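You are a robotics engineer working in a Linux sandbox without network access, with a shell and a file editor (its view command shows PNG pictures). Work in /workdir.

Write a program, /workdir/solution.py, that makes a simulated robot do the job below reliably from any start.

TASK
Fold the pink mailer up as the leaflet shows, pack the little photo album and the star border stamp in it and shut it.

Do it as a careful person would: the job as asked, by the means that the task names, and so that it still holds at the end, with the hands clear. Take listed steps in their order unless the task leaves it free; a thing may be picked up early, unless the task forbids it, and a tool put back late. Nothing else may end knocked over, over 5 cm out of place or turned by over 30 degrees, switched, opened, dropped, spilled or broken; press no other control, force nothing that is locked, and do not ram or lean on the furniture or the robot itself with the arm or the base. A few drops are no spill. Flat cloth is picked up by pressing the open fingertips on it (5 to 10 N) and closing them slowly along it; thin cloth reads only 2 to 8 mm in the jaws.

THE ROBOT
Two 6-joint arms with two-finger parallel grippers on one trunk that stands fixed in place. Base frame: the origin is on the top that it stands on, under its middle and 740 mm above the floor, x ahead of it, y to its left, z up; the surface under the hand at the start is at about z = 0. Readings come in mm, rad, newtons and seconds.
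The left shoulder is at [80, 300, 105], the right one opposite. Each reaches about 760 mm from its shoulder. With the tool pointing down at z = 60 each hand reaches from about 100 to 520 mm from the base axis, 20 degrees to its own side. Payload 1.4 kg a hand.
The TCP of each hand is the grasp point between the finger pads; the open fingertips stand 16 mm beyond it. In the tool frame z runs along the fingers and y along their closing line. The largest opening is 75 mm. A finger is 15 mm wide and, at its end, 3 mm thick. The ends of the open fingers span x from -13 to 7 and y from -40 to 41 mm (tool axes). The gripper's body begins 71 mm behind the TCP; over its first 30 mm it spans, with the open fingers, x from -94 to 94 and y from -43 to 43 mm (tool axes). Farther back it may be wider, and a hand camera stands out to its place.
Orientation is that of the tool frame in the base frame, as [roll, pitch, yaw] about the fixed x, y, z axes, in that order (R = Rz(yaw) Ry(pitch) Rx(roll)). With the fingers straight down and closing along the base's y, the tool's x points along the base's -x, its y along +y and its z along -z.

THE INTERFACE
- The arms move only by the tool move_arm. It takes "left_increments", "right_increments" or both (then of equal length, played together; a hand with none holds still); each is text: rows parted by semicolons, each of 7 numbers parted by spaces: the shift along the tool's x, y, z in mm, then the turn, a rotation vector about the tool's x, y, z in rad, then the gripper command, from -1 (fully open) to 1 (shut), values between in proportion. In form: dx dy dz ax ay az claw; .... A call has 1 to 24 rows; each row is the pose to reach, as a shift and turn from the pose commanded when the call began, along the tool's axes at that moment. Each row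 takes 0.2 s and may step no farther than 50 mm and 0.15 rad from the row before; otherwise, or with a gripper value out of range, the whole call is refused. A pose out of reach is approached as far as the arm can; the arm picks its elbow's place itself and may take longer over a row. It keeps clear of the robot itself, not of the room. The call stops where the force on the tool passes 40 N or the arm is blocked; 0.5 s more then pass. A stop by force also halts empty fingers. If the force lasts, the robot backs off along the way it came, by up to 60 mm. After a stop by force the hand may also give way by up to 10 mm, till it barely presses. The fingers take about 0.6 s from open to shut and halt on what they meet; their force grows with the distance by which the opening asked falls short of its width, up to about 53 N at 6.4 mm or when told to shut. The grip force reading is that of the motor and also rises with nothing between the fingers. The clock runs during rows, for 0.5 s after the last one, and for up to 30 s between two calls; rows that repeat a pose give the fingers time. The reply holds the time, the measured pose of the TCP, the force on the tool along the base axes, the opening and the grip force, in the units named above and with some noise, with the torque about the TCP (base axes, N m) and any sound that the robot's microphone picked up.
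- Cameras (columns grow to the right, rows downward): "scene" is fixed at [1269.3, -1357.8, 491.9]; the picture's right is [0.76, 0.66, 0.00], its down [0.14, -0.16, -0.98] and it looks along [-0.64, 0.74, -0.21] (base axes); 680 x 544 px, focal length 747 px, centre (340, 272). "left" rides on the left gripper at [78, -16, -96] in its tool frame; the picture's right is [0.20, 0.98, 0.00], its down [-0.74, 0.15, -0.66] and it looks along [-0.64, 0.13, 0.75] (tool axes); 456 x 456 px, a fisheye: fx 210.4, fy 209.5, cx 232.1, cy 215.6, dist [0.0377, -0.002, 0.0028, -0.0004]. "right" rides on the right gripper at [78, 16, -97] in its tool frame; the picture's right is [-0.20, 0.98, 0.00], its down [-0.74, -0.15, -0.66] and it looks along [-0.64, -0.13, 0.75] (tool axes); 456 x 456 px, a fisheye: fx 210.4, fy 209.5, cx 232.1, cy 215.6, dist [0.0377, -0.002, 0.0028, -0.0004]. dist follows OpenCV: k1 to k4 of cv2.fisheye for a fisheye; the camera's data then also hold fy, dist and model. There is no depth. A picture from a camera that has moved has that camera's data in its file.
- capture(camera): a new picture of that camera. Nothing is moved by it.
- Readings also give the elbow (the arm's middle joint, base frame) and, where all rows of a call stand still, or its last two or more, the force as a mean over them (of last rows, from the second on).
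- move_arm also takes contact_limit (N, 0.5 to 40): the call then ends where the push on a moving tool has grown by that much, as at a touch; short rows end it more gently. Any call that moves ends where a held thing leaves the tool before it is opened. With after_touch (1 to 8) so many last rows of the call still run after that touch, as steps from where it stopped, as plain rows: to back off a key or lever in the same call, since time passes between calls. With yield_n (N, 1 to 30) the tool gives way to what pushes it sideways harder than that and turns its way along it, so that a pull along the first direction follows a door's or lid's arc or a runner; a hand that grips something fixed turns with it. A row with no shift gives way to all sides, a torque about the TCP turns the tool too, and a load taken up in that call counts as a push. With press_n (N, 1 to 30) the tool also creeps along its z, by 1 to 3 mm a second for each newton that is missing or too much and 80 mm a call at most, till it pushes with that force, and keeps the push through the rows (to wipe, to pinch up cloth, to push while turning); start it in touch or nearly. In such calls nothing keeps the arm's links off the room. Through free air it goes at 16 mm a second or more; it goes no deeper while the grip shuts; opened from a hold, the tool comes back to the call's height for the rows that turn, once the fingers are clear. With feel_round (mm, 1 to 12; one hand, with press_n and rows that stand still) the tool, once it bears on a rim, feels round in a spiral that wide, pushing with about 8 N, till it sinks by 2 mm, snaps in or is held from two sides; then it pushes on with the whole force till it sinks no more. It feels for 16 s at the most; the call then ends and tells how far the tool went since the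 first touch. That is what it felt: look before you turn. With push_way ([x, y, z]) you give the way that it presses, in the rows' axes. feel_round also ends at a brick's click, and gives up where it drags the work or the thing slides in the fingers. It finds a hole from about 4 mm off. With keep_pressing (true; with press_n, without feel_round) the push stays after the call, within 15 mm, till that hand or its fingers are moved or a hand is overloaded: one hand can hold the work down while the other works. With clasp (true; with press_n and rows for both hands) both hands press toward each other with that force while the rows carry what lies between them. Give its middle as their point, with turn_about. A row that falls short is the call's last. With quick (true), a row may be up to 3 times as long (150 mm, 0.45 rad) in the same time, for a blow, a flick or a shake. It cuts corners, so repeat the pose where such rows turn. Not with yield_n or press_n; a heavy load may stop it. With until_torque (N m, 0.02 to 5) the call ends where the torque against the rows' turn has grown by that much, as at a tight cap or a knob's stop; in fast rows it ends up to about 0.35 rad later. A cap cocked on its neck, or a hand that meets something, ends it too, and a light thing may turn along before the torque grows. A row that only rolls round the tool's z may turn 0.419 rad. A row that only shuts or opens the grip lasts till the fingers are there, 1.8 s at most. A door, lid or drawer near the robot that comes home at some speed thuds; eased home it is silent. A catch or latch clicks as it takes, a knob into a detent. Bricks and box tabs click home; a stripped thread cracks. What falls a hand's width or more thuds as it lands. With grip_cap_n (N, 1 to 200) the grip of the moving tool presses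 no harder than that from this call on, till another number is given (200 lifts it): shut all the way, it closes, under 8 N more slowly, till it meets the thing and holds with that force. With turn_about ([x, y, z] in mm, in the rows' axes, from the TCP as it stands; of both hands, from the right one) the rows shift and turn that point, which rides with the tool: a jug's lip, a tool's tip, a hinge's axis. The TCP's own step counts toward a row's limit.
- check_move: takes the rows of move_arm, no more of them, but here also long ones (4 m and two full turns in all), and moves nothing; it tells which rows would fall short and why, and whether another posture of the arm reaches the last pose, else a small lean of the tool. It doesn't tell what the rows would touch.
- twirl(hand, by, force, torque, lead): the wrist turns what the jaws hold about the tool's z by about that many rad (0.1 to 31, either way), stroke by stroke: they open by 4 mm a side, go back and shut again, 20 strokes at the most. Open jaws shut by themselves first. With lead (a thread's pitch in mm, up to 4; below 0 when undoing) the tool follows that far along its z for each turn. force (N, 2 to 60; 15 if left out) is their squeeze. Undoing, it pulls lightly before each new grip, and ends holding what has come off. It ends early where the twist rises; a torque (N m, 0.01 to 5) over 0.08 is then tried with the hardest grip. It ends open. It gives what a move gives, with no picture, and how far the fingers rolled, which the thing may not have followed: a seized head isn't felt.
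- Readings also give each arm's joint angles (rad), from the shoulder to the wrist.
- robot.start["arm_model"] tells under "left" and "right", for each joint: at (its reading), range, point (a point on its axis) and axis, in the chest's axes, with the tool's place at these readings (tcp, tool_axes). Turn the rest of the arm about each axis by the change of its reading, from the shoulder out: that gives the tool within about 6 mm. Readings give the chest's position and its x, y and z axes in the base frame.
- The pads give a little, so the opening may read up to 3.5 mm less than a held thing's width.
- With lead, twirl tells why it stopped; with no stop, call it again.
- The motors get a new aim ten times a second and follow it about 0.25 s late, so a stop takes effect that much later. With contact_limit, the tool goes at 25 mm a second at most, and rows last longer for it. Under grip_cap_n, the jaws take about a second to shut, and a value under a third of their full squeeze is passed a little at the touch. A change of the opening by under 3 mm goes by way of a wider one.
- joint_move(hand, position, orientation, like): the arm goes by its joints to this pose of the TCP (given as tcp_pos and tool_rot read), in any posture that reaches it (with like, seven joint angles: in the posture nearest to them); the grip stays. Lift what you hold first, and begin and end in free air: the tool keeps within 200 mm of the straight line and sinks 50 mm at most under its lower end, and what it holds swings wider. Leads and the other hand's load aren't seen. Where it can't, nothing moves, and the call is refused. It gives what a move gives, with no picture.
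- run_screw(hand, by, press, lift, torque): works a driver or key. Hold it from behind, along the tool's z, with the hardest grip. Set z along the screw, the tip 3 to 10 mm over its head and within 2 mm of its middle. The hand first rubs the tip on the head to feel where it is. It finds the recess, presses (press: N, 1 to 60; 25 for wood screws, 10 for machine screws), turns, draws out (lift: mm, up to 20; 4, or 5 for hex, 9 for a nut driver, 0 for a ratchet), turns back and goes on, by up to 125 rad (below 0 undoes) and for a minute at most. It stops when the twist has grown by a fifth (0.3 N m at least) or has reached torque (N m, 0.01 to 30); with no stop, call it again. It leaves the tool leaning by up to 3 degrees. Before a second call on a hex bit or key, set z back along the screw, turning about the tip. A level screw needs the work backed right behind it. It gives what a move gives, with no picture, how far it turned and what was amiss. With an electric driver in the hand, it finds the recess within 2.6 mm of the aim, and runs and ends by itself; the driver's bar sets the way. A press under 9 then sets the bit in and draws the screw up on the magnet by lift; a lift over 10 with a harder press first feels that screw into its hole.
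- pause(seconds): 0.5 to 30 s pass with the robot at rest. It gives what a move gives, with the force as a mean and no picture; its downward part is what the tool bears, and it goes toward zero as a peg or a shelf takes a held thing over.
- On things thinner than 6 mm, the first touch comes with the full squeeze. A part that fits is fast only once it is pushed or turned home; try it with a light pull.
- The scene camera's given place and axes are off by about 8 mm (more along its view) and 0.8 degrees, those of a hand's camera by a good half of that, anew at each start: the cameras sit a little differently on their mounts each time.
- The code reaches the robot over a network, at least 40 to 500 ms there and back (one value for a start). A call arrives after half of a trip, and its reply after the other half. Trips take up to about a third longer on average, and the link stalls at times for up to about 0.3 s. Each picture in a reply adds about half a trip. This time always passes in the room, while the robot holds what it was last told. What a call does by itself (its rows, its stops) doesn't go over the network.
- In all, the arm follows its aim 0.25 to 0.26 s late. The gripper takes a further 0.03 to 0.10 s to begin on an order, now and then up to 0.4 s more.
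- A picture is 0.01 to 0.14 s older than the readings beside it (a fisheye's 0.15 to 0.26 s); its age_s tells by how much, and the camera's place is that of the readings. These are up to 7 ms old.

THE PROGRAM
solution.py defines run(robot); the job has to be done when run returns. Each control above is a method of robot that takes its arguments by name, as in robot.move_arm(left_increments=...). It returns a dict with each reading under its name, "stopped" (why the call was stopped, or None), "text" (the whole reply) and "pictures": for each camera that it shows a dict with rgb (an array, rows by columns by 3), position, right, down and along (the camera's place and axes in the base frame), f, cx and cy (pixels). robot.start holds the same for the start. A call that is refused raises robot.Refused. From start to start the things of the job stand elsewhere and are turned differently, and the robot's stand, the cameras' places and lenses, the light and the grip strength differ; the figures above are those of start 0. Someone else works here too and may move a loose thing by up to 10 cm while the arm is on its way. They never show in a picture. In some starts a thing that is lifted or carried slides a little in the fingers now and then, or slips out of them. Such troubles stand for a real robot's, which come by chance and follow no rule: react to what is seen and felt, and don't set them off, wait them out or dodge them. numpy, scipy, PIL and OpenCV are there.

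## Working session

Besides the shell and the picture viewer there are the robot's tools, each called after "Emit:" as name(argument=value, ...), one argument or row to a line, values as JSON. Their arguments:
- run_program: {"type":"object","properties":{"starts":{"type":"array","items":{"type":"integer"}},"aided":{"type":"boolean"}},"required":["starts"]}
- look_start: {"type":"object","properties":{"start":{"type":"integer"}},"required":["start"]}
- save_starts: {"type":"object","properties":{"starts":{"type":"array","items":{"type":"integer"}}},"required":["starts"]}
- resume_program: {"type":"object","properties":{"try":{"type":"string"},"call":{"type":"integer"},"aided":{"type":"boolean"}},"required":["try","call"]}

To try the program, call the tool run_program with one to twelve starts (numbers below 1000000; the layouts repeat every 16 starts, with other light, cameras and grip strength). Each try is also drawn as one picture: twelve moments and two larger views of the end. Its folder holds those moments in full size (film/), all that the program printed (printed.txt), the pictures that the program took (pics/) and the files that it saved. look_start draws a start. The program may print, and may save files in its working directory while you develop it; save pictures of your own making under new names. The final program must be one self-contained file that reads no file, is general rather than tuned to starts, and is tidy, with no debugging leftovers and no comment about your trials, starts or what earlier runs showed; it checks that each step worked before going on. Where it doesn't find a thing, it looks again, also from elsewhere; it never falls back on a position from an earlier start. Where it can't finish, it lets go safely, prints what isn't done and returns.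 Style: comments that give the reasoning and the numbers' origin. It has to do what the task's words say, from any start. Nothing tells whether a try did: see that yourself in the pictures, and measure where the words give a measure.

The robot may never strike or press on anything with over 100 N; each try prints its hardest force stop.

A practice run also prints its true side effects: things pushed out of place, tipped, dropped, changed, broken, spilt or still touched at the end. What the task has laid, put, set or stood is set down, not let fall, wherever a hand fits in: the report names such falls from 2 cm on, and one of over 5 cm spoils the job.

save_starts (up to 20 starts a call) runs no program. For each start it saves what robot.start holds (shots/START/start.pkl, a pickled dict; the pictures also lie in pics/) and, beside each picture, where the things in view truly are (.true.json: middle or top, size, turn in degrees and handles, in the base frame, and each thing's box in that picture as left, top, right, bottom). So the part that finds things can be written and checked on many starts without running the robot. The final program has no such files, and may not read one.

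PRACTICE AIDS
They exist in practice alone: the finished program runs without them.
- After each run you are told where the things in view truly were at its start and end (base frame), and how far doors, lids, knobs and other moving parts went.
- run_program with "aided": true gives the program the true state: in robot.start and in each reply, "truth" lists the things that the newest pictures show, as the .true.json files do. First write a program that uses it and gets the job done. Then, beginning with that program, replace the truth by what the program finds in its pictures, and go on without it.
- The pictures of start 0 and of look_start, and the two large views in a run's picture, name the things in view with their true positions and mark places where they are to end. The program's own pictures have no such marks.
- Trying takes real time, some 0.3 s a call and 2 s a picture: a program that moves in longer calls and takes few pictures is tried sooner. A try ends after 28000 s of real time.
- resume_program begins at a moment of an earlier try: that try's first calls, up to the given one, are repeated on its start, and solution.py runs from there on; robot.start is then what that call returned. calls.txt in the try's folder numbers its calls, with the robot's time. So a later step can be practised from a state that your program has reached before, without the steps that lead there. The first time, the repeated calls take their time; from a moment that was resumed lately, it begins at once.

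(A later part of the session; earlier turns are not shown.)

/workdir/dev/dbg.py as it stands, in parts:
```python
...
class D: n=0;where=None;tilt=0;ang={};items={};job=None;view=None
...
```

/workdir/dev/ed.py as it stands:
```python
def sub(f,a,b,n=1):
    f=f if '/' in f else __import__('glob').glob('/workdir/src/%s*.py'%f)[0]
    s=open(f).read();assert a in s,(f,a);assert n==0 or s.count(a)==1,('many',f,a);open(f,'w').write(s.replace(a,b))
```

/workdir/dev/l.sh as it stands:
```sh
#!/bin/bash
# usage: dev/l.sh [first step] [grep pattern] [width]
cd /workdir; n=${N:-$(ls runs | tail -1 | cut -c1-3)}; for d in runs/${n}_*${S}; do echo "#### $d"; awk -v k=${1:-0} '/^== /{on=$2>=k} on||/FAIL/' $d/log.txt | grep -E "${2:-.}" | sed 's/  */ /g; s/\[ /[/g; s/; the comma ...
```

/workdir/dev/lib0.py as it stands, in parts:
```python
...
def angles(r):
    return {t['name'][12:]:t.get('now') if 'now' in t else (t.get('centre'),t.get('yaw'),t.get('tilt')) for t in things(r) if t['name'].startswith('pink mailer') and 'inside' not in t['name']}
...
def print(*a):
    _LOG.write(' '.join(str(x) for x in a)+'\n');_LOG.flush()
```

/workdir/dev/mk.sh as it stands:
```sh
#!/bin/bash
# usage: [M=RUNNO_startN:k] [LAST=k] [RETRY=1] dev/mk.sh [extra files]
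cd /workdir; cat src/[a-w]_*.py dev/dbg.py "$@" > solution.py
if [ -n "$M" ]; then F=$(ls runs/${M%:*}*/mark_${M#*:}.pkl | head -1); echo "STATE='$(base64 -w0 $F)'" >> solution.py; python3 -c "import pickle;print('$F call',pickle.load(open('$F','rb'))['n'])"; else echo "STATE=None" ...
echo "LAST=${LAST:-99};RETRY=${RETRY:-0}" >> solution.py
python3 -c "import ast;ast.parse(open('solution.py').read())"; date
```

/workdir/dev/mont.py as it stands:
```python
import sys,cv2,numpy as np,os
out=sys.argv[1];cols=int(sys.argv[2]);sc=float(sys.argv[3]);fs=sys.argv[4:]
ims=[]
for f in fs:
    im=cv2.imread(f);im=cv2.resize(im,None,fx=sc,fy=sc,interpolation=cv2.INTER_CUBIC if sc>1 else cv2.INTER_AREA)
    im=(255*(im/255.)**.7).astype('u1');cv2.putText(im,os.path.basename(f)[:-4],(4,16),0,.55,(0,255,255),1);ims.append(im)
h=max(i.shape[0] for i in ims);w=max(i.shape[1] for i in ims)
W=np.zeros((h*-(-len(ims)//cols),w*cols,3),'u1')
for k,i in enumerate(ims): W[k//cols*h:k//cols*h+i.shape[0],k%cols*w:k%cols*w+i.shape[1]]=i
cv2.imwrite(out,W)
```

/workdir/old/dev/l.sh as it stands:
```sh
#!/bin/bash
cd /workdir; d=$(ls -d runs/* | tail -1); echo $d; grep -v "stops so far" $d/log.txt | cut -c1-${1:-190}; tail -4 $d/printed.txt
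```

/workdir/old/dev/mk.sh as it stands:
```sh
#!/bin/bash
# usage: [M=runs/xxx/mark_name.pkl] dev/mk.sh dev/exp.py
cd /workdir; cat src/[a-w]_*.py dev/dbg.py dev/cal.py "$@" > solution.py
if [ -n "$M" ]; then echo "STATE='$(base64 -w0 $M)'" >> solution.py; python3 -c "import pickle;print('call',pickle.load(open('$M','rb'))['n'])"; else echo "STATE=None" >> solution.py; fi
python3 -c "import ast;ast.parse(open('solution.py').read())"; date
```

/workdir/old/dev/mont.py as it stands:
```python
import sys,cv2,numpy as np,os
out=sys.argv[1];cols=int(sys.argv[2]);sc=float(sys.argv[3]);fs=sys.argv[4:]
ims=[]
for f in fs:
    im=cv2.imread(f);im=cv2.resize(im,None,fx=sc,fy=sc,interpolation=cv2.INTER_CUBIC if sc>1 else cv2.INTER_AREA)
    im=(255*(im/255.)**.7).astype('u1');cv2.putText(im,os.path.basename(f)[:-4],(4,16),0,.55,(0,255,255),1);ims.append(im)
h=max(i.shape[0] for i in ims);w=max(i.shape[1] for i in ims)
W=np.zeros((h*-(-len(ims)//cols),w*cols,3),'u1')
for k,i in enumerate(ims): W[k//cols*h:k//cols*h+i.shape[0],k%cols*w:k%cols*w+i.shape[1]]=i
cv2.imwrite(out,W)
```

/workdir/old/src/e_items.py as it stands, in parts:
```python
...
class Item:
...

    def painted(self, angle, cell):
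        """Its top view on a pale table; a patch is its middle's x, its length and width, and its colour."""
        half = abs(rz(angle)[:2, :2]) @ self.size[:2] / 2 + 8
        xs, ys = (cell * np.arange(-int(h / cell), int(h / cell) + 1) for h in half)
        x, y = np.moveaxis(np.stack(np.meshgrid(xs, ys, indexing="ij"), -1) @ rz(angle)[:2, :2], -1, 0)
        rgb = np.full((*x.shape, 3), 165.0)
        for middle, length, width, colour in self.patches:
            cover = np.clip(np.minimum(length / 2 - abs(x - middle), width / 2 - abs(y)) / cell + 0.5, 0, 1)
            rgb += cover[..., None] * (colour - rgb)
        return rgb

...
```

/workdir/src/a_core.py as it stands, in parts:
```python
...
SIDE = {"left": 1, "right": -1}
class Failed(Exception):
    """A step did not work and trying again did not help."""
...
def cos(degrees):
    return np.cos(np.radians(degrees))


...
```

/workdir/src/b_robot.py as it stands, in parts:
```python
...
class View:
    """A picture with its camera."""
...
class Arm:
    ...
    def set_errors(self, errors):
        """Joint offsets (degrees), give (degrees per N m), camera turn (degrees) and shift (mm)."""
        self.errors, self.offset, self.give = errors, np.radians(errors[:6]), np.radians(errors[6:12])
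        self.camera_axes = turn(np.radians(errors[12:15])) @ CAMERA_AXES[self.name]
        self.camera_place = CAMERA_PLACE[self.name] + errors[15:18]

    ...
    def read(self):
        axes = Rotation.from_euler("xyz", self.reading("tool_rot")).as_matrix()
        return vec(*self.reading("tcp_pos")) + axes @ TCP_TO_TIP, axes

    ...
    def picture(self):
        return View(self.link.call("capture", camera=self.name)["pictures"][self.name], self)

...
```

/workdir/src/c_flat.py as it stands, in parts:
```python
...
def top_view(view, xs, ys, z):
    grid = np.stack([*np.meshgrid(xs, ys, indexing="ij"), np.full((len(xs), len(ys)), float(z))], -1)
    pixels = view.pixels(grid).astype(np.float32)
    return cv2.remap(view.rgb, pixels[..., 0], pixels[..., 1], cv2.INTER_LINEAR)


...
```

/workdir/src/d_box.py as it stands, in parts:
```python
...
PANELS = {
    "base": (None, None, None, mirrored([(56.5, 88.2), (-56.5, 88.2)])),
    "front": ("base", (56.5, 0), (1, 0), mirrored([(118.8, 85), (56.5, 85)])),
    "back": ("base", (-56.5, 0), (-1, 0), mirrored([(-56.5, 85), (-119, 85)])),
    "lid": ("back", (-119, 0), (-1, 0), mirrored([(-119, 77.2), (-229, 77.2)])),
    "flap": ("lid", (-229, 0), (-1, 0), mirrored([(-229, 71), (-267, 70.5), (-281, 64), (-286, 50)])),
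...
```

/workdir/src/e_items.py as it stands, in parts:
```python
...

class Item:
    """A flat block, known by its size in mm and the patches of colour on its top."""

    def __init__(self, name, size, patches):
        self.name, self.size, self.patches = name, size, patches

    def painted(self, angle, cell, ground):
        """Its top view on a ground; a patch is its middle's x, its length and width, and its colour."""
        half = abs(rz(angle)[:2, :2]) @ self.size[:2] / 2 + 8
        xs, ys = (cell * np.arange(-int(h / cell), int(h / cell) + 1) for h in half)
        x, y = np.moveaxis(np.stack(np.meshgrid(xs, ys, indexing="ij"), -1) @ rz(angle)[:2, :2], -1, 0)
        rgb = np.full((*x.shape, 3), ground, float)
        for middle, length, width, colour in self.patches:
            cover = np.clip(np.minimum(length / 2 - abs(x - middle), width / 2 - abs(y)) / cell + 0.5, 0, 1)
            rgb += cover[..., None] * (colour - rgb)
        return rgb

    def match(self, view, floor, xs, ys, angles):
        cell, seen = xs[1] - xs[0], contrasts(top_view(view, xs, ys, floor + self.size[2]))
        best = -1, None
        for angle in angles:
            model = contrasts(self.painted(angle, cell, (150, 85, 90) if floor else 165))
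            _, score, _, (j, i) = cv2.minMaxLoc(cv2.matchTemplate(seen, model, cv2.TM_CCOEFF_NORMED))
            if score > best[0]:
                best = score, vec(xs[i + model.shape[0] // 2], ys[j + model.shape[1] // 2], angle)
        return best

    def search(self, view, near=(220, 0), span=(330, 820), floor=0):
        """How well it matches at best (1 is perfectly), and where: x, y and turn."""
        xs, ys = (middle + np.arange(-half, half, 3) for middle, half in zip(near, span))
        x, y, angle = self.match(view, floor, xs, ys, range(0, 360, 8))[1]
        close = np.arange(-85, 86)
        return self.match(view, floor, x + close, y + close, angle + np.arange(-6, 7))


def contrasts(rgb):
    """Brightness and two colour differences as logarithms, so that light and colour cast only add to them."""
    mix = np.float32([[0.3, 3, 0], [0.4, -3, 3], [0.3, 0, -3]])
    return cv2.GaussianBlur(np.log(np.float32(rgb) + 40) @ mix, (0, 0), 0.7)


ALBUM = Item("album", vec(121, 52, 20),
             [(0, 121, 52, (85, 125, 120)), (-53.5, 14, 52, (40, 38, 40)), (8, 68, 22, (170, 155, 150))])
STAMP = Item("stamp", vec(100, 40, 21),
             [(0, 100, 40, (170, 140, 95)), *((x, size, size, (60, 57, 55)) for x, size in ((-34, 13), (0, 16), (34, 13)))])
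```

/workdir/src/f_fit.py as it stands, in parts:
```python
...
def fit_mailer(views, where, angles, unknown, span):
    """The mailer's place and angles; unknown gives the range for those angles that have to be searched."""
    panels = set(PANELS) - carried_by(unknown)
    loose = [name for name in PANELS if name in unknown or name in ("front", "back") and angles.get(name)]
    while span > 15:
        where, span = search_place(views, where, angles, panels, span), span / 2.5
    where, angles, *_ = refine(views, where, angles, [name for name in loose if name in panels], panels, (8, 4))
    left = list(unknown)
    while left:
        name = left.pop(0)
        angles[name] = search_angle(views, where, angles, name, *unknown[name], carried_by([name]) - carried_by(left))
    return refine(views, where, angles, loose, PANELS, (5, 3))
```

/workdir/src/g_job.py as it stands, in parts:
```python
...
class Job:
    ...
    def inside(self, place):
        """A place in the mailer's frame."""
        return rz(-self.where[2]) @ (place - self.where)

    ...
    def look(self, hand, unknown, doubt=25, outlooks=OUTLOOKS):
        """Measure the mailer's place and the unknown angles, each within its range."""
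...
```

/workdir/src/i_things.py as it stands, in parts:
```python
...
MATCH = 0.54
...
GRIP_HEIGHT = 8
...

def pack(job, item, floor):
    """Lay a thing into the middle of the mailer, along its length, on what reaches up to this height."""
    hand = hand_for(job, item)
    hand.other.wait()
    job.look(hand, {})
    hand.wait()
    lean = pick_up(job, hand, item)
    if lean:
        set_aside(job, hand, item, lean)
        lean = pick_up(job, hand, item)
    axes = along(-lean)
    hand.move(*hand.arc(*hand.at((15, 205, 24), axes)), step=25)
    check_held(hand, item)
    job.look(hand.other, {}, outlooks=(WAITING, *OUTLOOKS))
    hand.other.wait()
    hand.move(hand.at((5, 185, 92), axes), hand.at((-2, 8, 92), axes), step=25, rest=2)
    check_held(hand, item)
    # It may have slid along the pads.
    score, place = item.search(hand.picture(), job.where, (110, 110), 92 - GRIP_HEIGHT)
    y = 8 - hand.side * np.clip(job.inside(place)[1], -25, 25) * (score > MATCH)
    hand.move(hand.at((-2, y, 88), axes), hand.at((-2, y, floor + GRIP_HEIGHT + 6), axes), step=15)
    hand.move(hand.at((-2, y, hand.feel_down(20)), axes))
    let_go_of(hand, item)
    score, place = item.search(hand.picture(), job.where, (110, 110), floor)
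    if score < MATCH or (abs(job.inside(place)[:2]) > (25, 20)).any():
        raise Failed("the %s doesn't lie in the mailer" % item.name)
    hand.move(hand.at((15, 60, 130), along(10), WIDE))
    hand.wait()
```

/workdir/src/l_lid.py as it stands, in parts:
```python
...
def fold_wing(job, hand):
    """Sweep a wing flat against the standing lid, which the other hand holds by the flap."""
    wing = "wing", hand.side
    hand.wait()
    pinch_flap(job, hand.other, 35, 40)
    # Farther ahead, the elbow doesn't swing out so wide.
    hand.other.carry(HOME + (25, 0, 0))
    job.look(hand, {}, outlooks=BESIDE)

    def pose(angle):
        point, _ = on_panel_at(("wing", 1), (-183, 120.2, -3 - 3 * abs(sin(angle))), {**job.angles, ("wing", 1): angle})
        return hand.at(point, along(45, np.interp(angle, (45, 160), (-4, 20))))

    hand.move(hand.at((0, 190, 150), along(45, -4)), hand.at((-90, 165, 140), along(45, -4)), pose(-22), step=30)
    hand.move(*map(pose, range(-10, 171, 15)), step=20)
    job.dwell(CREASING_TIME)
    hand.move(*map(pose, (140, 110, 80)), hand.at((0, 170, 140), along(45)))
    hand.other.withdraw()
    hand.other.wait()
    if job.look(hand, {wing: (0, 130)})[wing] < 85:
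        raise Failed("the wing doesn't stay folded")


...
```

Emit:
resume_program(
  try="052_start0",
  call=384,
  aided=true,
)

```text
start 0: the program ran to its end; ended at 908 s after 36 calls; force stops 0; side effects: none; picture: runs/053_start0/film.png
truly, at the start (base frame, mm): pink mailer middle [248.0, -33.0, 2.0], turned 71.0 degrees; little photo album middle [157.0, -425.0, 10.0], turned -87.0 degrees; pink mailer inside top [244.0, -32.0, 3.0], turned 71.0 degrees; star border stamp middle [177.0, 250.0, 11.0], turned 84.0 degrees; pink mailer right inner wall middle [310.0, 146.0, 2.0], turned to 0.0 degrees (shut 90.0, open 0.0); pink mailer right wall top middle [298.0, 113.0, 2.0], turned to 0.0 degrees (shut 90.0, open 0.0); pink mailer right outer wall middle [287.0, 80.0, 2.0], turned to -0.0 degrees (shut 90.0, open 0.0); pink mailer right front ear middle [366.0, 42.0, 2.0], turned to -0.0 degrees (shut 90.0, open 0.0); pink mailer right back ear middle [202.0, 99.0, 2.0], turned to 0.0 degrees (shut 90.0, open 0.0); pink mailer right lid wing middle [115.0, 119.0, 2.0], turned to 0.0 degrees (shut 90.0, open 0.0); pink mailer left inner wall middle [186.0, -212.0, 2.0], turned to 0.0 degrees (shut 90.0, open 0.0); folded cream baby top middle [-149.0, -787.0, 34.0], turned 91.0 degrees; folded blue baby top middle [-154.0, -788.0, 14.0], turned 89.0 degrees; pink mailer front wall middle [331.0, -62.0, 2.0], turned to 0.0 degrees (shut 90.0, open 0.0); cream keepsake tray middle [-152.0, -790.0, 13.0], turned 90.0 degrees; pink mailer left wall top middle [197.0, -179.0, 2.0], turned to 0.0 degrees (shut 90.0, open 0.0)
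truly, at the end (base frame, mm): pink mailer middle [282.0, -5.0, 2.0], turned 88.0 degrees; little photo album middle [276.0, -1.0, 13.0], turned 88.0 degrees; pink mailer inside top [278.0, -5.0, 3.0], turned 88.0 degrees; star border stamp middle [282.0, -11.0, 34.0], turned 88.0 degrees; pink mailer lid middle [219.0, -3.0, 119.0], turned to 0.0 degrees (shut 90.0, open 0.0); pink mailer right wall top middle [284.0, 80.0, 65.0], turned to 80.4 degrees (shut 90.0, open 0.0); pink mailer front wall middle [339.0, -7.0, 33.0], turned to 88.3 degrees (shut 90.0, open 0.0); pink mailer left wall top middle [279.0, -90.0, 65.0], turned to 89.1 degrees (shut 90.0, open 0.0); pink mailer back wall middle [224.0, -3.0, 33.0], turned to 87.0 degrees (shut 90.0, open 0.0); pink mailer tuck flap middle [215.0, -3.0, 202.0], turned to 0.0 degrees (shut 90.0, open 0.0); pink mailer right inner wall middle [284.0, 76.0, 35.0], turned to 98.8 degrees (shut 90.0, open 0.0); pink mailer right lid wing middle [222.0, 97.0, 120.0], turned to 0.2 degrees (shut 90.0, open 0.0); pink mailer left inner wall middle [279.0, -86.0, 34.0], turned to 90.2 degrees (shut 90.0, open 0.0); pink mailer right outer wall middle [284.0, 83.0, 33.0], turned to 89.6 degrees (shut 90.0, open 0.0); pink mailer left lid wing middle [217.0, -103.0, 120.0], turned to 0.6 degrees (shut 90.0, open 0.0); pink mailer right back ear middle [251.0, 81.0, 33.0], turned to 89.5 degrees (shut 90.0, open 0.0)
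truly, parts that move: pink mailer right inner wall turns from 90 (shut) to 0 (open) degrees: 0 at the start, 0 to 111.8 on the way, 98.8 at the end; pink mailer right wall top turns from 90 (shut) to 0 (open) degrees: 0 at the start, 0 to 99.1 on the way, 80.4 at the end; pink mailer right outer wall turns from 90 (shut) to 0 (open) degrees: -0 at the start, -0 to 90.4 on the way, 89.6 at the end; pink mailer right front ear turns from 90 (shut) to 0 (open) degrees: -0 at the start, -0 to 152.6 on the way, 89.5 at the end; pink mailer right back ear turns from 90 (shut) to 0 (open) degrees: 0 at the start, -34.4 to 154.3 on the way, 89.5 at the end; pink mailer right lid wing turns from 90 (shut) to 0 (open) degrees: 0 at the start, 0 to 0.2 on the way, 0.2 at the end; pink mailer left inner wall turns from 90 (shut) to 0 (open) degrees: 0 at the start, 0 to 90.2 on the way, 90.2 at the end; pink mailer front wall turns from 90 (shut) to 0 (open) degrees: 0 at the start, 0 to 91 on the way, 88.3 at the end
```

```bash
cd /workdir; dev/l.sh 9 . 150
```

```text
#### runs/053_start0
== 12 pack stamp call 384 t=850
[388] fit l [281.5 -4.6 -2.1] s 0.76 n 296 B=87 F=88 | d [-0.8 0.9 0.2] B=87 F=88
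[392] stamp 0.80 [249 293 -1] true (249.0, 291.0, 11.0, 180.0, 0)
[395] stamp 0.80 [248 294 -1] true (249.0, 291.0, 11.0, 180.0, 0)
 [402] felt 2.4 l [-53 296.6 0.6] err [-0.7 -0.4 3.6] F [3 -2.4 14.2] gap 74.7
[407] fit r [283.8 -8.3 -1.7] s 0.89 n 287 B=87 F=101 | d [1.5 -2.8 0.6] B=87 F=88
[410] stamp 0.44 [280.8 21.7 96 ] true (281.0, -12.0, 91.0, 88.0, 1)
 [414] felt 34.6 l [-3.1 7.2 33.1] err [-1.1 -0.8 5 ] F [2.4 -2.6 11.4] gap 39.5
[417] stamp 0.43 [278.8 18.7 281 ] true (282.0, -11.0, 34.0, 88.0, 0)
FAIL Failed("the stamp doesn't lie in the mailer") [('pack', 1039)]
[420] end [282 -5 -2] B=87 F=88 in+=99 top+=80
```

```bash
cd /workdir && cat > /tmp/a.py <<'E'
import glob,pickle,numpy as np
exec(open('/workdir/dev/geo.py').read())
class A(Arm):
    def __init__(s,n,e): s.name,s.side=n,SIDE[n];s.set_errors(e)
def load(f):
    d=pickle.load(open(f+'.pkl','rb'));p=dict(d['lens']);p['rgb']=cv2.imread(f+d['cam'][0]+'.png')[...,::-1]
    return View(p,A(d['cam'],d['errors'][d['cam']]) if d['cam']!='scene' else None),d
E
cp /tmp/a.py dev/ld.py; cat >> /tmp/a.py <<'E'
o=[]
for f,z in(('runs/053_start0/v410',105),('runs/053_start0/v417',44)):
    v,d=load(f);o+=[v.lens['rgb'],top_view(v,np.arange(170,398,.5),np.arange(-114,114,.5),z)]
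cv2.imwrite('/tmp/m.png',np.hstack(o)[...,::-1].astype(np.uint8))
E
python3 /tmp/a.py
```

```text
(no output)
```

View /tmp/m.png

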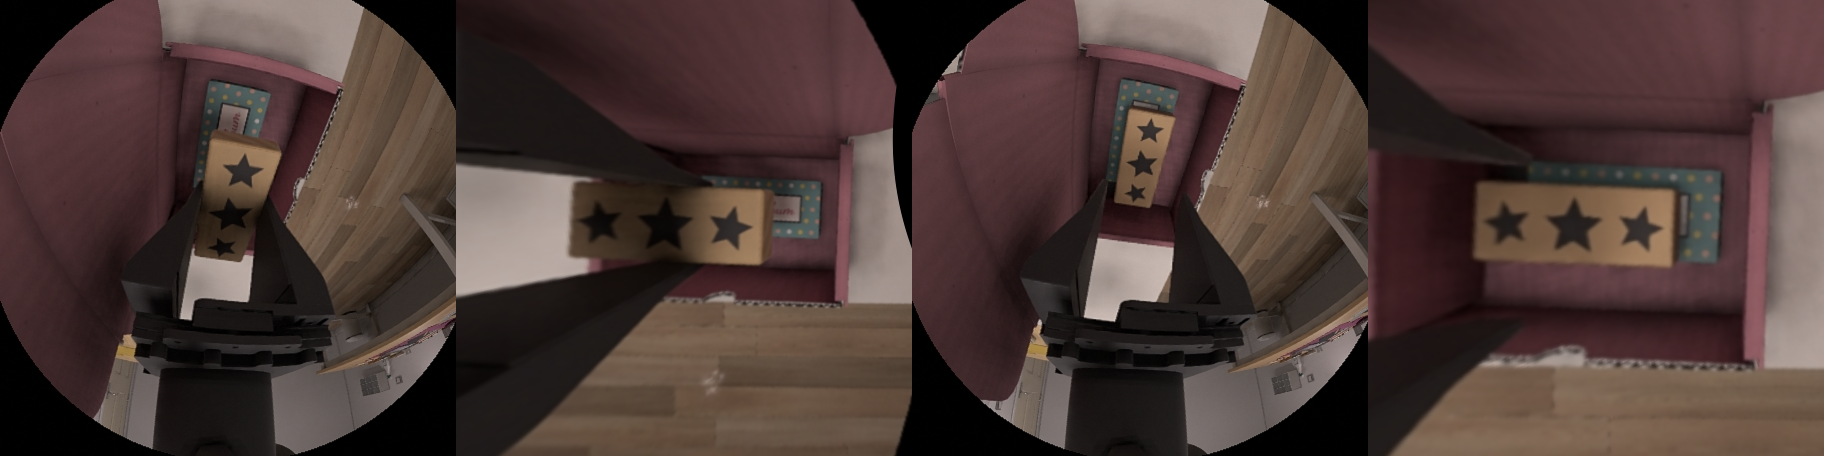

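```bash
cd /workdir && python3 - <<'E'
exec(open('dev/ed.py').read())
sub('e','''    def painted(self, angle, cell, ground):
        """Its top view on a ground; a patch is its middle's x, its length and width, and its colour."""''','''    def painted(self, angle, cell):
        """Its top view on the table; a patch is its middle's x, its length and width, and its colour."""''')
sub('e','np.full((*x.shape, 3), ground, float)','np.full((*x.shape, 3), TABLE_GREY)')
sub('e','''            model = contrasts(self.painted(angle, cell, (150, 85, 90) if floor else 165))
            _, score, _, (j, i) = cv2.minMaxLoc(cv2.matchTemplate(seen, model, cv2.TM_CCOEFF_NORMED))
''','''            model = self.painted(angle, cell)
            # Off the table, anything may show round it.
            mask = np.uint8((model != TABLE_GREY).any(2)) if floor else None
            scores = cv2.matchTemplate(seen, contrasts(model), cv2.TM_CCOEFF_NORMED, mask=mask)
            _, score, _, (j, i) = cv2.minMaxLoc(np.where(abs(scores) <= 1, scores, 0))
''')
sub('e','''class Item:''','''TABLE_GREY = 165.0


class Item:''')
E
cp dev/ld.py /tmp/a.py; cat >> /tmp/a.py <<'E'
import time
for f,it,z in(('runs/053_start0/v410',STAMP,84),('runs/053_start0/v417',STAMP,23),('runs/052_start0/v410',STAMP,84),('runs/052_start0/v372',ALBUM,84),('runs/052_start0/v381',ALBUM,3),('runs/052_start0/v381',STAMP,23),('runs/052_start0/v348',ALBUM,3),('runs/053_start0/v388',ALBUM,3),('runs/053_start0/v388',STAMP,23)):
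    v,d=load(f);t=time.time();print(f,it.name,it.search(v,d['prior'][0],(110,110),z),d['items'][it.name],round(time.time()-t,2))
E
python3 /tmp/a.py
```

```text
runs/053_start0/v410 stamp (0.48001304268836975, array([281.8,  -9.3,  88. ])) (281.0, -12.0, 91.0, 88.0, 1) 0.36
runs/053_start0/v417 stamp (0.6847008466720581, array([282.8, -11.3,  88. ])) (282.0, -11.0, 34.0, 88.0, 0) 0.35
runs/052_start0/v410 stamp (0.4494428038597107, array([289. , -17.1,  88. ])) (285.0, -8.0, 106.0, 88.0, 4) 0.36
runs/052_start0/v372 album (0.6601726412773132, array([279.9,  -5.8,  88. ])) (280.0, -1.0, 92.0, 88.0, 2) 0.37
runs/052_start0/v381 album (0.7659177780151367, array([275.9,  -2.8,  87. ])) (276.0, -1.0, 13.0, 88.0, 0) 0.37
runs/052_start0/v381 stamp (0.20608755946159363, array([321.9, -44.8,  86. ])) (249.0, 291.0, 11.0, 180.0, 0) 0.36
runs/052_start0/v348 album (0.5223158597946167, array([291.4,   8. , 180. ])) (157.0, -425.0, 10.0, -87.0, 0) 0.37
runs/053_start0/v388 album (0.6280242204666138, array([274.9, -13.8,  87. ])) (276.0, -1.0, 13.0, 88.0, 0) 0.37
runs/053_start0/v388 stamp (0.16434627771377563, array([327.9,  17.2, 265. ])) (249.0, 291.0, 11.0, 180.0, 0) 0.36
```

```bash
cd /workdir && python3 - <<'E'
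exec(open('dev/ed.py').read())
sub('i','''    score, place = item.search(hand.picture(), job.where, (110, 110), 92 - GRIP_HEIGHT)
    y = 8 - hand.side * np.clip(job.inside(place)[1], -25, 25) * (score > MATCH)
''','''    y = 8 - hand.side * (off_middle(job, hand, item, 92 - GRIP_HEIGHT) or 0)
''')
sub('i','''    score, place = item.search(hand.picture(), job.where, (110, 110), floor)
    if score < MATCH or (abs(job.inside(place)[:2]) > (25, 20)).any():
''','''    if off_middle(job, hand, item, floor) is None:
''')
sub('i','''def pack(job''','''def off_middle(job, hand, item, floor):
    """How far along the mailer a thing is from its middle, or None if it doesn't show lengthwise in or over it."""
    score, place = item.search(hand.picture(), job.where, (110, 110), floor)
    x, y, angle = job.inside(place)
    # Here a true match scores from 0.45 up, as the fingers hide a part of it.
    return y if score > 0.35 and abs(x) < 25 and abs(y) < 30 and abs(cos(angle)) < 0.25 else None


def pack(job''')
E
cat > dev/x.py <<'E'
D.trace='fold_wing bend_flap shut_lid pinch_flap'.split()
E
M=052_start0:12 dev/mk.sh dev/x.py
```

```text
runs/052_start0/mark_12.pkl call 384
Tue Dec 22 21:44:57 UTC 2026
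```

Emit:
resume_program(
  try="052_start0",
  call=384,
  aided=true,
)

```text
start 0: the program ran to its end; ended at 1088 s after 116 calls; force stops 0; side effects: none; picture: runs/054_start0/film.png
truly, at the start (base frame, mm): pink mailer middle [248.0, -33.0, 2.0], turned 71.0 degrees; little photo album middle [157.0, -425.0, 10.0], turned -87.0 degrees; pink mailer inside top [244.0, -32.0, 3.0], turned 71.0 degrees; star border stamp middle [177.0, 250.0, 11.0], turned 84.0 degrees; pink mailer right inner wall middle [310.0, 146.0, 2.0], turned to 0.0 degrees (shut 90.0, open 0.0); pink mailer right wall top middle [298.0, 113.0, 2.0], turned to 0.0 degrees (shut 90.0, open 0.0); pink mailer right outer wall middle [287.0, 80.0, 2.0], turned to -0.0 degrees (shut 90.0, open 0.0); pink mailer right front ear middle [366.0, 42.0, 2.0], turned to -0.0 degrees (shut 90.0, open 0.0); pink mailer right back ear middle [202.0, 99.0, 2.0], turned to 0.0 degrees (shut 90.0, open 0.0); pink mailer right lid wing middle [115.0, 119.0, 2.0], turned to 0.0 degrees (shut 90.0, open 0.0); pink mailer left inner wall middle [186.0, -212.0, 2.0], turned to 0.0 degrees (shut 90.0, open 0.0); folded cream baby top middle [-149.0, -787.0, 34.0], turned 91.0 degrees; folded blue baby top middle [-154.0, -788.0, 14.0], turned 89.0 degrees; pink mailer front wall middle [331.0, -62.0, 2.0], turned to 0.0 degrees (shut 90.0, open 0.0); cream keepsake tray middle [-152.0, -790.0, 13.0], turned 90.0 degrees; pink mailer left wall top middle [197.0, -179.0, 2.0], turned to 0.0 degrees (shut 90.0, open 0.0)
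truly, at the end (base frame, mm): pink mailer left wall top middle [273.0, -86.0, 65.0], turned to 89.0 degrees (shut 90.0, open 0.0); pink mailer right wall top middle [235.0, 80.0, 65.0], turned to 80.6 degrees (shut 90.0, open 0.0); pink mailer left outer wall middle [274.0, -89.0, 33.0], turned to 89.5 degrees (shut 90.0, open 0.0); pink mailer left inner wall middle [272.0, -82.0, 34.0], turned to 90.3 degrees (shut 90.0, open 0.0); pink mailer right outer wall middle [235.0, 84.0, 33.0], turned to 89.6 degrees (shut 90.0, open 0.0); pink mailer right inner wall middle [236.0, 77.0, 35.0], turned to 98.7 degrees (shut 90.0, open 0.0); pink mailer right lid wing middle [234.0, 68.0, 39.0], turned to 99.0 degrees (shut 90.0, open 0.0); pink mailer lid middle [251.0, -3.0, 62.0], turned to 93.6 degrees (shut 90.0, open 0.0); pink mailer front wall middle [311.0, 10.0, 33.0], turned to 87.6 degrees (shut 90.0, open 0.0); pink mailer back wall middle [198.0, -15.0, 33.0], turned to 88.7 degrees (shut 90.0, open 0.0)
truly, parts that move: pink mailer right inner wall turns from 90 (shut) to 0 (open) degrees: 0 at the start, 0 to 98.8 on the way, 98.7 at the end; pink mailer right wall top turns from 90 (shut) to 0 (open) degrees: 0 at the start, 0 to 80.6 on the way, 80.6 at the end; pink mailer right outer wall turns from 90 (shut) to 0 (open) degrees: -0 at the start, -0 to 89.6 on the way, 89.6 at the end; pink mailer right front ear turns from 90 (shut) to 0 (open) degrees: -0 at the start, -0 to 89.5 on the way, 89.5 at the end; pink mailer right back ear turns from 90 (shut) to 0 (open) degrees: 0 at the start, 0 to 89.5 on the way, 89.5 at the end; pink mailer right lid wing turns from 90 (shut) to 0 (open) degrees: 0 at the start, 0 to 167.2 on the way, 99 at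 the end; pink mailer left inner wall turns from 90 (shut) to 0 (open) degrees: 0 at the start, 0 to 90.3 on the way, 90.3 at the end; pink mailer front wall turns from 90 (shut) to 0 (open) degrees: 0 at the start, 0 to 88.3 on the way, 87.6 at the end
```

```bash
cd /workdir; dev/l.sh 9 . 150
```

```text
#### runs/054_start0
== 12 pack stamp call 384 t=850
[388] fit l [281.6 -4.7 -2.1] s 0.75 n 296 B=87 F=88 | d [-0.7 0.8 0.2] B=87 F=88
[392] stamp 0.80 [248 293 -1] true (249.0, 291.0, 11.0, 180.0, 0)
[395] stamp 0.80 [248 294 -1] true (249.0, 291.0, 11.0, 180.0, 0)
 [402] felt 2.3 l [-53.2 296.7 0.5] err [-0.6 -0.3 3.5] F [0.8 -1.9 14 ] gap 74.8
[407] fit r [283 -7.1 -1.5] s 0.90 n 288 B=87 F=102 | d [0.7 -1.6 0.8] B=87 F=88
[410] stamp 0.48 [281 -9.1 88 ] true (280.0, -12.0, 91.0, 88.0, 1)
 [414] felt 34.0 l [-3.7 9.2 32.7] err [-1.7 -0.8 4.6] F [1.3 -3.9 10.9] gap 39.4
[417] stamp 0.68 [281 -8.1 88 ] true (279.0, -8.0, 34.0, 89.0, 0)
== 13 fold_wing right call 419 t=910
[421] fit l [286.4 -4.6 1.6] s 0.11 n 204 B=84 f=6 F=102 L=26 | d [4.1 0.9 3.9] B=87 f=0 F=88 L=0
[423] fit l [281.9 -4.3 -1.9] s 0.75 n 249 B=88 f=2 F=102 L=-3 | d [-0.4 1.1 0.4] B=87 f=0 F=88 L=0
[425] pinch_fla l [-68 36 196] e [-94 -6 11] F [-0 1 0] g2 [281 -6 -2] B=87 f=2 F=88 L=-1 be-=90 be+=90 fe-=90 fe+=90 in-=90 in+=99 out-=90 out+=90 to
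[428] fit r [295.4 -3 -0.8] s 0.66 n 290 B=90 F=101 | d [1.1 -1.6 0.5] B=87 F=88
[430] fold_wing r [-83 116 127] e [-125 -31 -3] F [-0 -0 -1] g0 [294 -1 -1] f=-1 L=2
[432] fold_wing r [-42 38 125] e [40 -77 -2] F [3 -0 2] g0 [305 2 -0] f=0 L=-0 w-=168
[435] fold_wing r [1 169 140] e [50 133 11] F [0 -1 1] g0 [303 1 -0] w-=100
[439] fit r [304.2 -0.2 -0.3] s 0.77 n 246 B=88 F=103 w-=88 | d [0.9 -0.8 0 ] B=87 F=88 w-=100
== 14 fold_wing left call 439 t=955
[441] fit r [304.4 -1 0.2] s 0.55 n 279 B=87 f=-1 F=104 L=1 | d [1.1 -1.5 0.5] B=87 f=0 F=88 L=-0
[443] pinch_fla r [-65 36 196] e [-84 -49 66] F [-1 1 -1] g2 [304 2 1] f=-1
[446] fit l [301.9 2.1 -0.1] s 0.62 n 283 B=87 F=102 | d [-1.4 0.5 -0.8] B=87 F=88
[448] fold_wing l [-84 114 128] e [-117 -34 -2] F [-0 1 0] g0 [303 2 1] L=1
[450] fold_wing l [-43 37 124] e [40 -78 -3] F [3 -0 0] g0 [310 -0 -0] L=-1 w+=166
[453] fold_wing l [1 171 139] e [50 136 11] F [1 1 1] g0 [309 1 -0] w+=99
[457] fit l [310.2 1 -0.3] s 0.64 n 247 B=86 F=103 w+=124 | d [0.9 0.4 -0 ] B=87 F=88 w+=99
== 15 shut_lid call 457 t=997
[459] fit l [311.1 1.6 0.4] s 0.50 n 284 B=87 f=-0 F=103 L=-1 | d [1.8 1.1 0.7] B=87 f=-0 F=88 L=-1
[461] pinch_fla l [-71 -9 195] e [-91 -93 65] F [1 -0 1] g2 [309 1 -0] 
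[464] fit r [258.1 -1.6 13.6] s 0.60 n 254 B=86 F=101 | d [1.8 -0.1 -0.1] B=87 F=88
[466] bend_flap r [-1 84 76] e [-37 -64 -54] F [-2 0 0] g0 [256 -1 14] 
[468] bend_flap r [0 87 65] e [0 2 -9] F [-2 -0 9] g0 [256 -1 14] 
[470] bend_flap l [-47 -11 181] e [21 -2 -14] F [1 -1 2] g2 [256 -1 14] f=77 L=1
[472] bend_flap l [-47 -11 180] e [1 -1 1] F [2 -1 4] g2 [256 -1 14] f=80
[475] bend_flap l [-18 53 233] e [31 63 55] F [-2 0 -2] g40 [256 -1 14] f=46 L=-1
[477] shut_lid l [-70 -5 194] e [-51 -58 -40] F [-1 -2 2] g71 [256 -1 14] 
[479] shut_lid l [-33 -10 155] e [38 -4 -39] F [2 2 9] g35 [256 -1 14] f=115 L=17
[482] shut_lid l [22 -11 99] e [68 -5 -46] F [-0 1 2] g36 [256 -1 14] L=63
 [483] stopped in row 4 (left hand): the held thing left the tool
[484] shut_lid l [28 -12 92] e [13 -6 -5] F [2 -1 1] g41 [254 -3 13] f=108 L=70
[486] shut_lid l [29 -11 86] e [1 1 -6] F [2 -2 2] g38 [252 -3 14] B=88 f=98 L=74
[488] shut_lid l [44 -7 73] e [12 -1 -10] F [-1 -1 3] g40 [254 -3 13] f=88 L=92
[490] shut_lid l [43 -6 69] e [-7 0 -4] F [-2 0 8] g40 [254 -3 13] f=86 L=94
[492] shut_lid l [25 61 129] e [-19 56 67] F [-1 -0 -2] g40 [254 -3 13] 
[498] fit l [254.8 -3.7 12.4] s 0.74 n 172 B=89 f=70 F=101 L=86 | d [0.5 -0.2 -0.3] B=89 f=86 F=88 L=94
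[500] END t=1087 [254 -3 13] B=89 f=86 F=88 L=94 in+=99 top+=81 w-=100 w+=99
{'album': (248.0, 0.0, 13.0, 102.0, 0), 'stamp': (253.0, -7.0, 34.0, 103.0, 0)}
```

```bash
cd /workdir && cd runs/054_start0 && python3 ../../dev/mont.py /tmp/m.png 3 1 v498l.png v457l.png v439r.png
```

```text
(no output)
```

View /tmp/m.png

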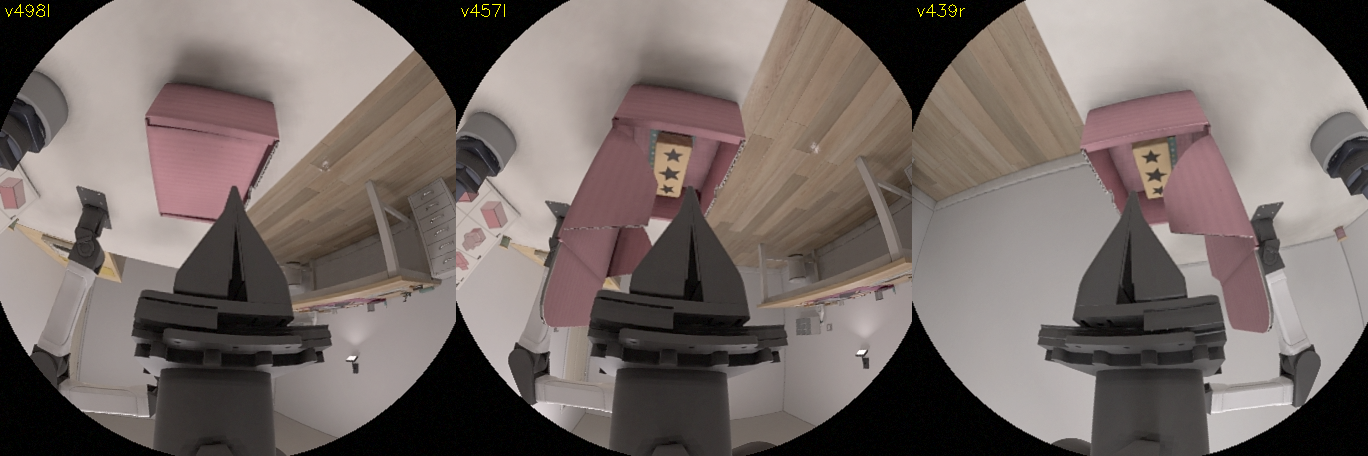

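```bash
cd /workdir && python3 - <<'E'
exec(open('dev/ed.py').read())
sub('f','''    loose = [name for name in PANELS if name in unknown or name in ("front", "back") and angles.get(name)]
''','''    # A raised front or back wall may sag at any time, till a side wall holds it.
    held = 90 in (angles.get(("inner", 1)), angles.get(("inner", -1)))
    loose = [name for name in PANELS if name in unknown or name in ("front", "back") and angles.get(name) and not held]
''')
sub('l','range(-10, 171, 15)','np.linspace(-10, 164, 13)')
sub('l','''    if job.look(hand, {wing: (0, 130)})[wing] < 85:
        raise Failed("the wing doesn't stay folded")
''','''    # Seen face on, its angle is uncertain by 15 degrees; the crease's rule gives 95.
    if job.look(hand, {wing: (0, 100)})[wing] < 75:
        raise Failed("the wing doesn't stay folded")
    job.angles[wing] = 95
''')
E
echo "D.trace=['shut_lid']" > dev/x.py; RETRY=1 dev/mk.sh dev/x.py
```

```text
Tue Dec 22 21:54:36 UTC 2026
```

Emit:
run_program(
  starts=[17,18,19,20,22,23,24,26,27,29],
  aided=true,
)

```text
start 17: the program ran to its end; ended at 266 s after 169 calls; force stops 1, the hardest at 40 N; side effects: none; picture: runs/055_start17/film.png
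truly, at the start (base frame, mm): pink mailer middle [255.0, -159.0, 2.0], turned 79.0 degrees; little photo album middle [223.0, -599.0, 10.0], turned 69.0 degrees; pink mailer inside top [251.0, -158.0, 3.0], turned 79.0 degrees; star border stamp middle [173.0, 73.0, 11.0], turned 14.0 degrees; pink mailer left front ear middle [318.0, -284.0, 2.0], turned to -0.0 degrees (shut 90.0, open 0.0); pink mailer front wall middle [341.0, -176.0, 2.0], turned to 0.0 degrees (shut 90.0, open 0.0); pink mailer left outer wall middle [231.0, -276.0, 2.0], turned to -0.0 degrees (shut 90.0, open 0.0); pink mailer left wall top middle [224.0, -310.0, 2.0], turned to 0.0 degrees (shut 90.0, open 0.0); pink mailer left inner wall middle [218.0, -344.0, 2.0], turned to 0.0 degrees (shut 90.0, open 0.0); pink mailer right front ear middle [362.0, -68.0, 2.0], turned to -0.0 degrees (shut 90.0, open 0.0); pink mailer left back ear middle [148.0, -249.0, 2.0], turned to 0.0 degrees (shut 90.0, open 0.0); pink mailer back wall middle [169.0, -141.0, 2.0], turned to -0.0 degrees (shut 90.0, open 0.0); pink mailer right outer wall middle [279.0, -41.0, 2.0], turned to -0.0 degrees (shut 90.0, open 0.0); pink mailer right inner wall middle [292.0, 27.0, 2.0], turned to 0.0 degrees (shut 90.0, open 0.0); pink mailer right wall top middle [286.0, -7.0, 2.0], turned to 0.0 degrees (shut 90.0, open 0.0); pink mailer right back ear middle [192.0, -34.0, 2.0], turned to 0.0 degrees (shut 90.0, open 0.0)
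truly, at the end (base frame, mm): pink mailer middle [240.0, -17.0, 2.0], turned 87.0 degrees; little photo album middle [223.0, -599.0, 10.0], turned 69.0 degrees; pink mailer inside top [236.0, -17.0, 3.0], turned 87.0 degrees; star border stamp middle [235.0, 293.0, 11.0], turned 2.0 degrees; pink mailer front wall middle [328.0, -21.0, 7.0], turned to 9.9 degrees (shut 90.0, open 0.0); pink mailer right front ear middle [332.0, 89.0, 7.0], turned to 0.0 degrees (shut 90.0, open 0.0); pink mailer right outer wall middle [246.0, 103.0, 2.0], turned to 0.2 degrees (shut 90.0, open 0.0); pink mailer right wall top middle [248.0, 138.0, 2.0], turned to 0.0 degrees (shut 90.0, open 0.0); pink mailer back wall middle [152.0, -13.0, 2.0], turned to -0.0 degrees (shut 90.0, open 0.0); pink mailer left inner wall middle [232.0, -206.0, 2.0], turned to 0.0 degrees (shut 90.0, open 0.0); pink mailer right back ear middle [159.0, 97.0, 2.0], turned to 0.1 degrees (shut 90.0, open 0.0); pink mailer left wall top middle [233.0, -171.0, 2.0], turned to 0.0 degrees (shut 90.0, open 0.0); pink mailer right inner wall middle [249.0, 172.0, 2.0], turned to 0.0 degrees (shut 90.0, open 0.0); pink mailer left front ear middle [322.0, -131.0, 7.0], turned to 0.0 degrees (shut 90.0, open 0.0); pink mailer left outer wall middle [235.0, -137.0, 2.0], turned to 0.1 degrees (shut 90.0, open 0.0); pink mailer left back ear middle [149.0, -123.0, 2.0], turned to 0.2 degrees (shut 90.0, open 0.0)
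truly, parts that move: pink mailer left front ear turns from 90 (shut) to 0 (open) degrees: -0 at the start, -0 to -0 on the way, 0 at the end; pink mailer front wall turns from 90 (shut) to 0 (open) degrees: 0 at the start, 0 to 9.9 on the way, 9.9 at the end; pink mailer left outer wall turns from 90 (shut) to 0 (open) degrees: -0 at the start, -0 to 0.1 on the way, 0.1 at the end; pink mailer left wall top turns from 90 (shut) to 0 (open) degrees: 0 at the start, -0.1 to 0 on the way, 0 at the end; pink mailer left inner wall turns from 90 (shut) to 0 (open) degrees: 0 at the start, 0 to 0 on the way, 0 at the end; pink mailer right front ear turns from 90 (shut) to 0 (open) degrees: -0 at the start, -0 to -0 on the way, 0 at the end; pink mailer left back ear turns from 90 (shut) to 0 (open) degrees: 0 at the start, 0 to 0.2 on the way, 0.2 at the end; pink mailer back wall turns from 90 (shut) to 0 (open) degrees: -0 at the start, -0 to -0 on the way, -0 at the end
Trouble: the left arm was stopped: stopped in row 8 (left hand): the force on the tool passed its limit at 40 N (the readings are from after the stop); the commanded pose is now the measured one.

start 18: the program ran to its end; ended at 877 s after 465 calls; force stops 0; side effects: none; picture: runs/055_start18/film.png
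truly, at the start (base frame, mm): pink mailer middle [234.0, -24.0, 2.0], turned 107.0 degrees; little photo album middle [291.0, -365.0, 10.0], turned 150.0 degrees; pink mailer inside top [230.0, -25.0, 3.0], turned 107.0 degrees; star border stamp middle [289.0, 268.0, 11.0], turned 61.0 degrees; pink mailer left inner wall middle [290.0, -204.0, 2.0], turned to 0.0 degrees (shut 90.0, open 0.0); pink mailer left wall top middle [280.0, -171.0, 2.0], turned to 0.0 degrees (shut 90.0, open 0.0); pink mailer left front ear middle [349.0, -103.0, 2.0], turned to -0.0 degrees (shut 90.0, open 0.0); pink mailer left outer wall middle [270.0, -138.0, 2.0], turned to -0.0 degrees (shut 90.0, open 0.0); pink mailer right front ear middle [283.0, 107.0, 2.0], turned to -0.0 degrees (shut 90.0, open 0.0); pink mailer left back ear middle [184.0, -155.0, 2.0], turned to 0.0 degrees (shut 90.0, open 0.0); pink mailer right inner wall middle [177.0, 157.0, 2.0], turned to 0.0 degrees (shut 90.0, open 0.0); pink mailer right wall top middle [187.0, 124.0, 2.0], turned to 0.0 degrees (shut 90.0, open 0.0); pink mailer right outer wall middle [198.0, 91.0, 2.0], turned to -0.0 degrees (shut 90.0, open 0.0); pink mailer front wall middle [317.0, 3.0, 2.0], turned to 0.0 degrees (shut 90.0, open 0.0); pink mailer left lid wing middle [97.0, -172.0, 2.0], turned to 0.0 degrees (shut 90.0, open 0.0); pink mailer back wall middle [150.0, -50.0, 2.0], turned to -0.0 degrees (shut 90.0, open 0.0)
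truly, at the end (base frame, mm): pink mailer left wall top middle [281.0, -81.0, 65.0], turned to 88.9 degrees (shut 90.0, open 0.0); pink mailer right wall top middle [236.0, 83.0, 65.0], turned to 90.4 degrees (shut 90.0, open 0.0); pink mailer left outer wall middle [282.0, -85.0, 33.0], turned to 89.6 degrees (shut 90.0, open 0.0); pink mailer right outer wall middle [235.0, 86.0, 33.0], turned to 89.6 degrees (shut 90.0, open 0.0); pink mailer left inner wall middle [280.0, -78.0, 34.0], turned to 90.4 degrees (shut 90.0, open 0.0); pink mailer right inner wall middle [237.0, 79.0, 34.0], turned to 89.0 degrees (shut 90.0, open 0.0); pink mailer right lid wing middle [239.0, 74.0, 40.0], turned to 93.8 degrees (shut 90.0, open 0.0); pink mailer front wall middle [314.0, 16.0, 33.0], turned to 88.0 degrees (shut 90.0, open 0.0); pink mailer lid middle [258.0, 1.0, 64.0], turned to 89.7 degrees (shut 90.0, open 0.0); pink mailer back wall middle [205.0, -14.0, 33.0], turned to 91.2 degrees (shut 90.0, open 0.0)
truly, parts that move: pink mailer left inner wall turns from 90 (shut) to 0 (open) degrees: 0 at the start, 0 to 111.2 on the way, 90.4 at the end; pink mailer left wall top turns from 90 (shut) to 0 (open) degrees: 0 at the start, 0 to 98.8 on the way, 88.9 at the end; pink mailer left front ear turns from 90 (shut) to 0 (open) degrees: -0 at the start, -0 to 148.5 on the way, 89.5 at the end; pink mailer left outer wall turns from 90 (shut) to 0 (open) degrees: -0 at the start, -1.5 to 90.4 on the way, 89.6 at the end; pink mailer right front ear turns from 90 (shut) to 0 (open) degrees: -0 at the start, -0 to 148.6 on the way, 89.5 at the end; pink mailer left back ear turns from 90 (shut) to 0 (open) degrees: 0 at the start, -31.7 to 145.2 on the way,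 89.5 at the end; pink mailer right inner wall turns from 90 (shut) to 0 (open) degrees: 0 at the start, -0.1 to 107.4 on the way, 89 at the end; pink mailer right wall top turns from 90 (shut) to 0 (open) degrees: 0 at the start, -0.3 to 99 on the way, 90.4 at the end

start 19: the program ran to its end; ended at 902 s after 485 calls; force stops 0; side effects: none; picture: runs/055_start19/film.png
truly, at the start (base frame, mm): pink mailer middle [232.0, 129.0, 2.0], turned 123.0 degrees; little photo album middle [251.0, -261.0, 10.0], turned 31.0 degrees; pink mailer inside top [228.0, 126.0, 3.0], turned 123.0 degrees; star border stamp middle [209.0, 427.0, 11.0], turned 45.0 degrees; pink mailer right inner wall middle [130.0, 288.0, 2.0], turned to 0.0 degrees (shut 90.0, open 0.0); pink mailer left inner wall middle [334.0, -31.0, 2.0], turned to 0.0 degrees (shut 90.0, open 0.0); pink mailer right front ear middle [245.0, 268.0, 2.0], turned to -0.0 degrees (shut 90.0, open 0.0); pink mailer right wall top middle [148.0, 259.0, 2.0], turned to 0.0 degrees (shut 90.0, open 0.0); pink mailer right outer wall middle [167.0, 230.0, 2.0], turned to -0.0 degrees (shut 90.0, open 0.0); pink mailer left wall top middle [315.0, -2.0, 2.0], turned to 0.0 degrees (shut 90.0, open 0.0); pink mailer left back ear middle [218.0, -11.0, 2.0], turned to 0.0 degrees (shut 90.0, open 0.0); pink mailer left outer wall middle [296.0, 28.0, 2.0], turned to -0.0 degrees (shut 90.0, open 0.0); pink mailer left lid wing middle [139.0, -50.0, 2.0], turned to 0.0 degrees (shut 90.0, open 0.0); pink mailer right back ear middle [99.0, 174.0, 2.0], turned to 0.0 degrees (shut 90.0, open 0.0); pink mailer front wall middle [306.0, 176.0, 2.0], turned to 0.0 degrees (shut 90.0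, open 0.0); pink mailer left front ear middle [364.0, 83.0, 2.0], turned to -0.0 degrees (shut 90.0, open 0.0)
truly, at the end (base frame, mm): pink mailer middle [243.0, 14.0, 2.0], turned 68.0 degrees; star border stamp middle [242.0, 15.0, 34.0], turned -112.0 degrees; pink mailer tuck flap middle [300.0, -8.0, 128.0], turned to 37.4 degrees (shut 90.0, open 0.0); pink mailer lid middle [233.0, 18.0, 97.0], turned to 52.8 degrees (shut 90.0, open 0.0); pink mailer right lid wing middle [274.0, 83.0, 78.0], turned to 93.3 degrees (shut 90.0, open 0.0); pink mailer right wall top middle [274.0, 94.0, 64.0], turned to 91.6 degrees (shut 90.0, open 0.0); pink mailer right inner wall middle [273.0, 90.0, 33.0], turned to 87.7 degrees (shut 90.0, open 0.0); pink mailer right outer wall middle [276.0, 97.0, 33.0], turned to 89.6 degrees (shut 90.0, open 0.0); pink mailer front wall middle [297.0, -7.0, 33.0], turned to 87.3 degrees (shut 90.0, open 0.0); pink mailer left lid wing middle [218.0, -57.0, 78.0], turned to 93.1 degrees (shut 90.0, open 0.0); pink mailer left wall top middle [211.0, -65.0, 65.0], turned to 90.4 degrees (shut 90.0, open 0.0); pink mailer back wall middle [191.0, 35.0, 33.0], turned to 91.2 degrees (shut 90.0, open 0.0); pink mailer left inner wall middle [213.0, -61.0, 34.0], turned to 88.9 degrees (shut 90.0, open 0.0); pink mailer left outer wall middle [210.0, -68.0, 33.0], turned to 89.6 degrees (shut 90.0, open 0.0)
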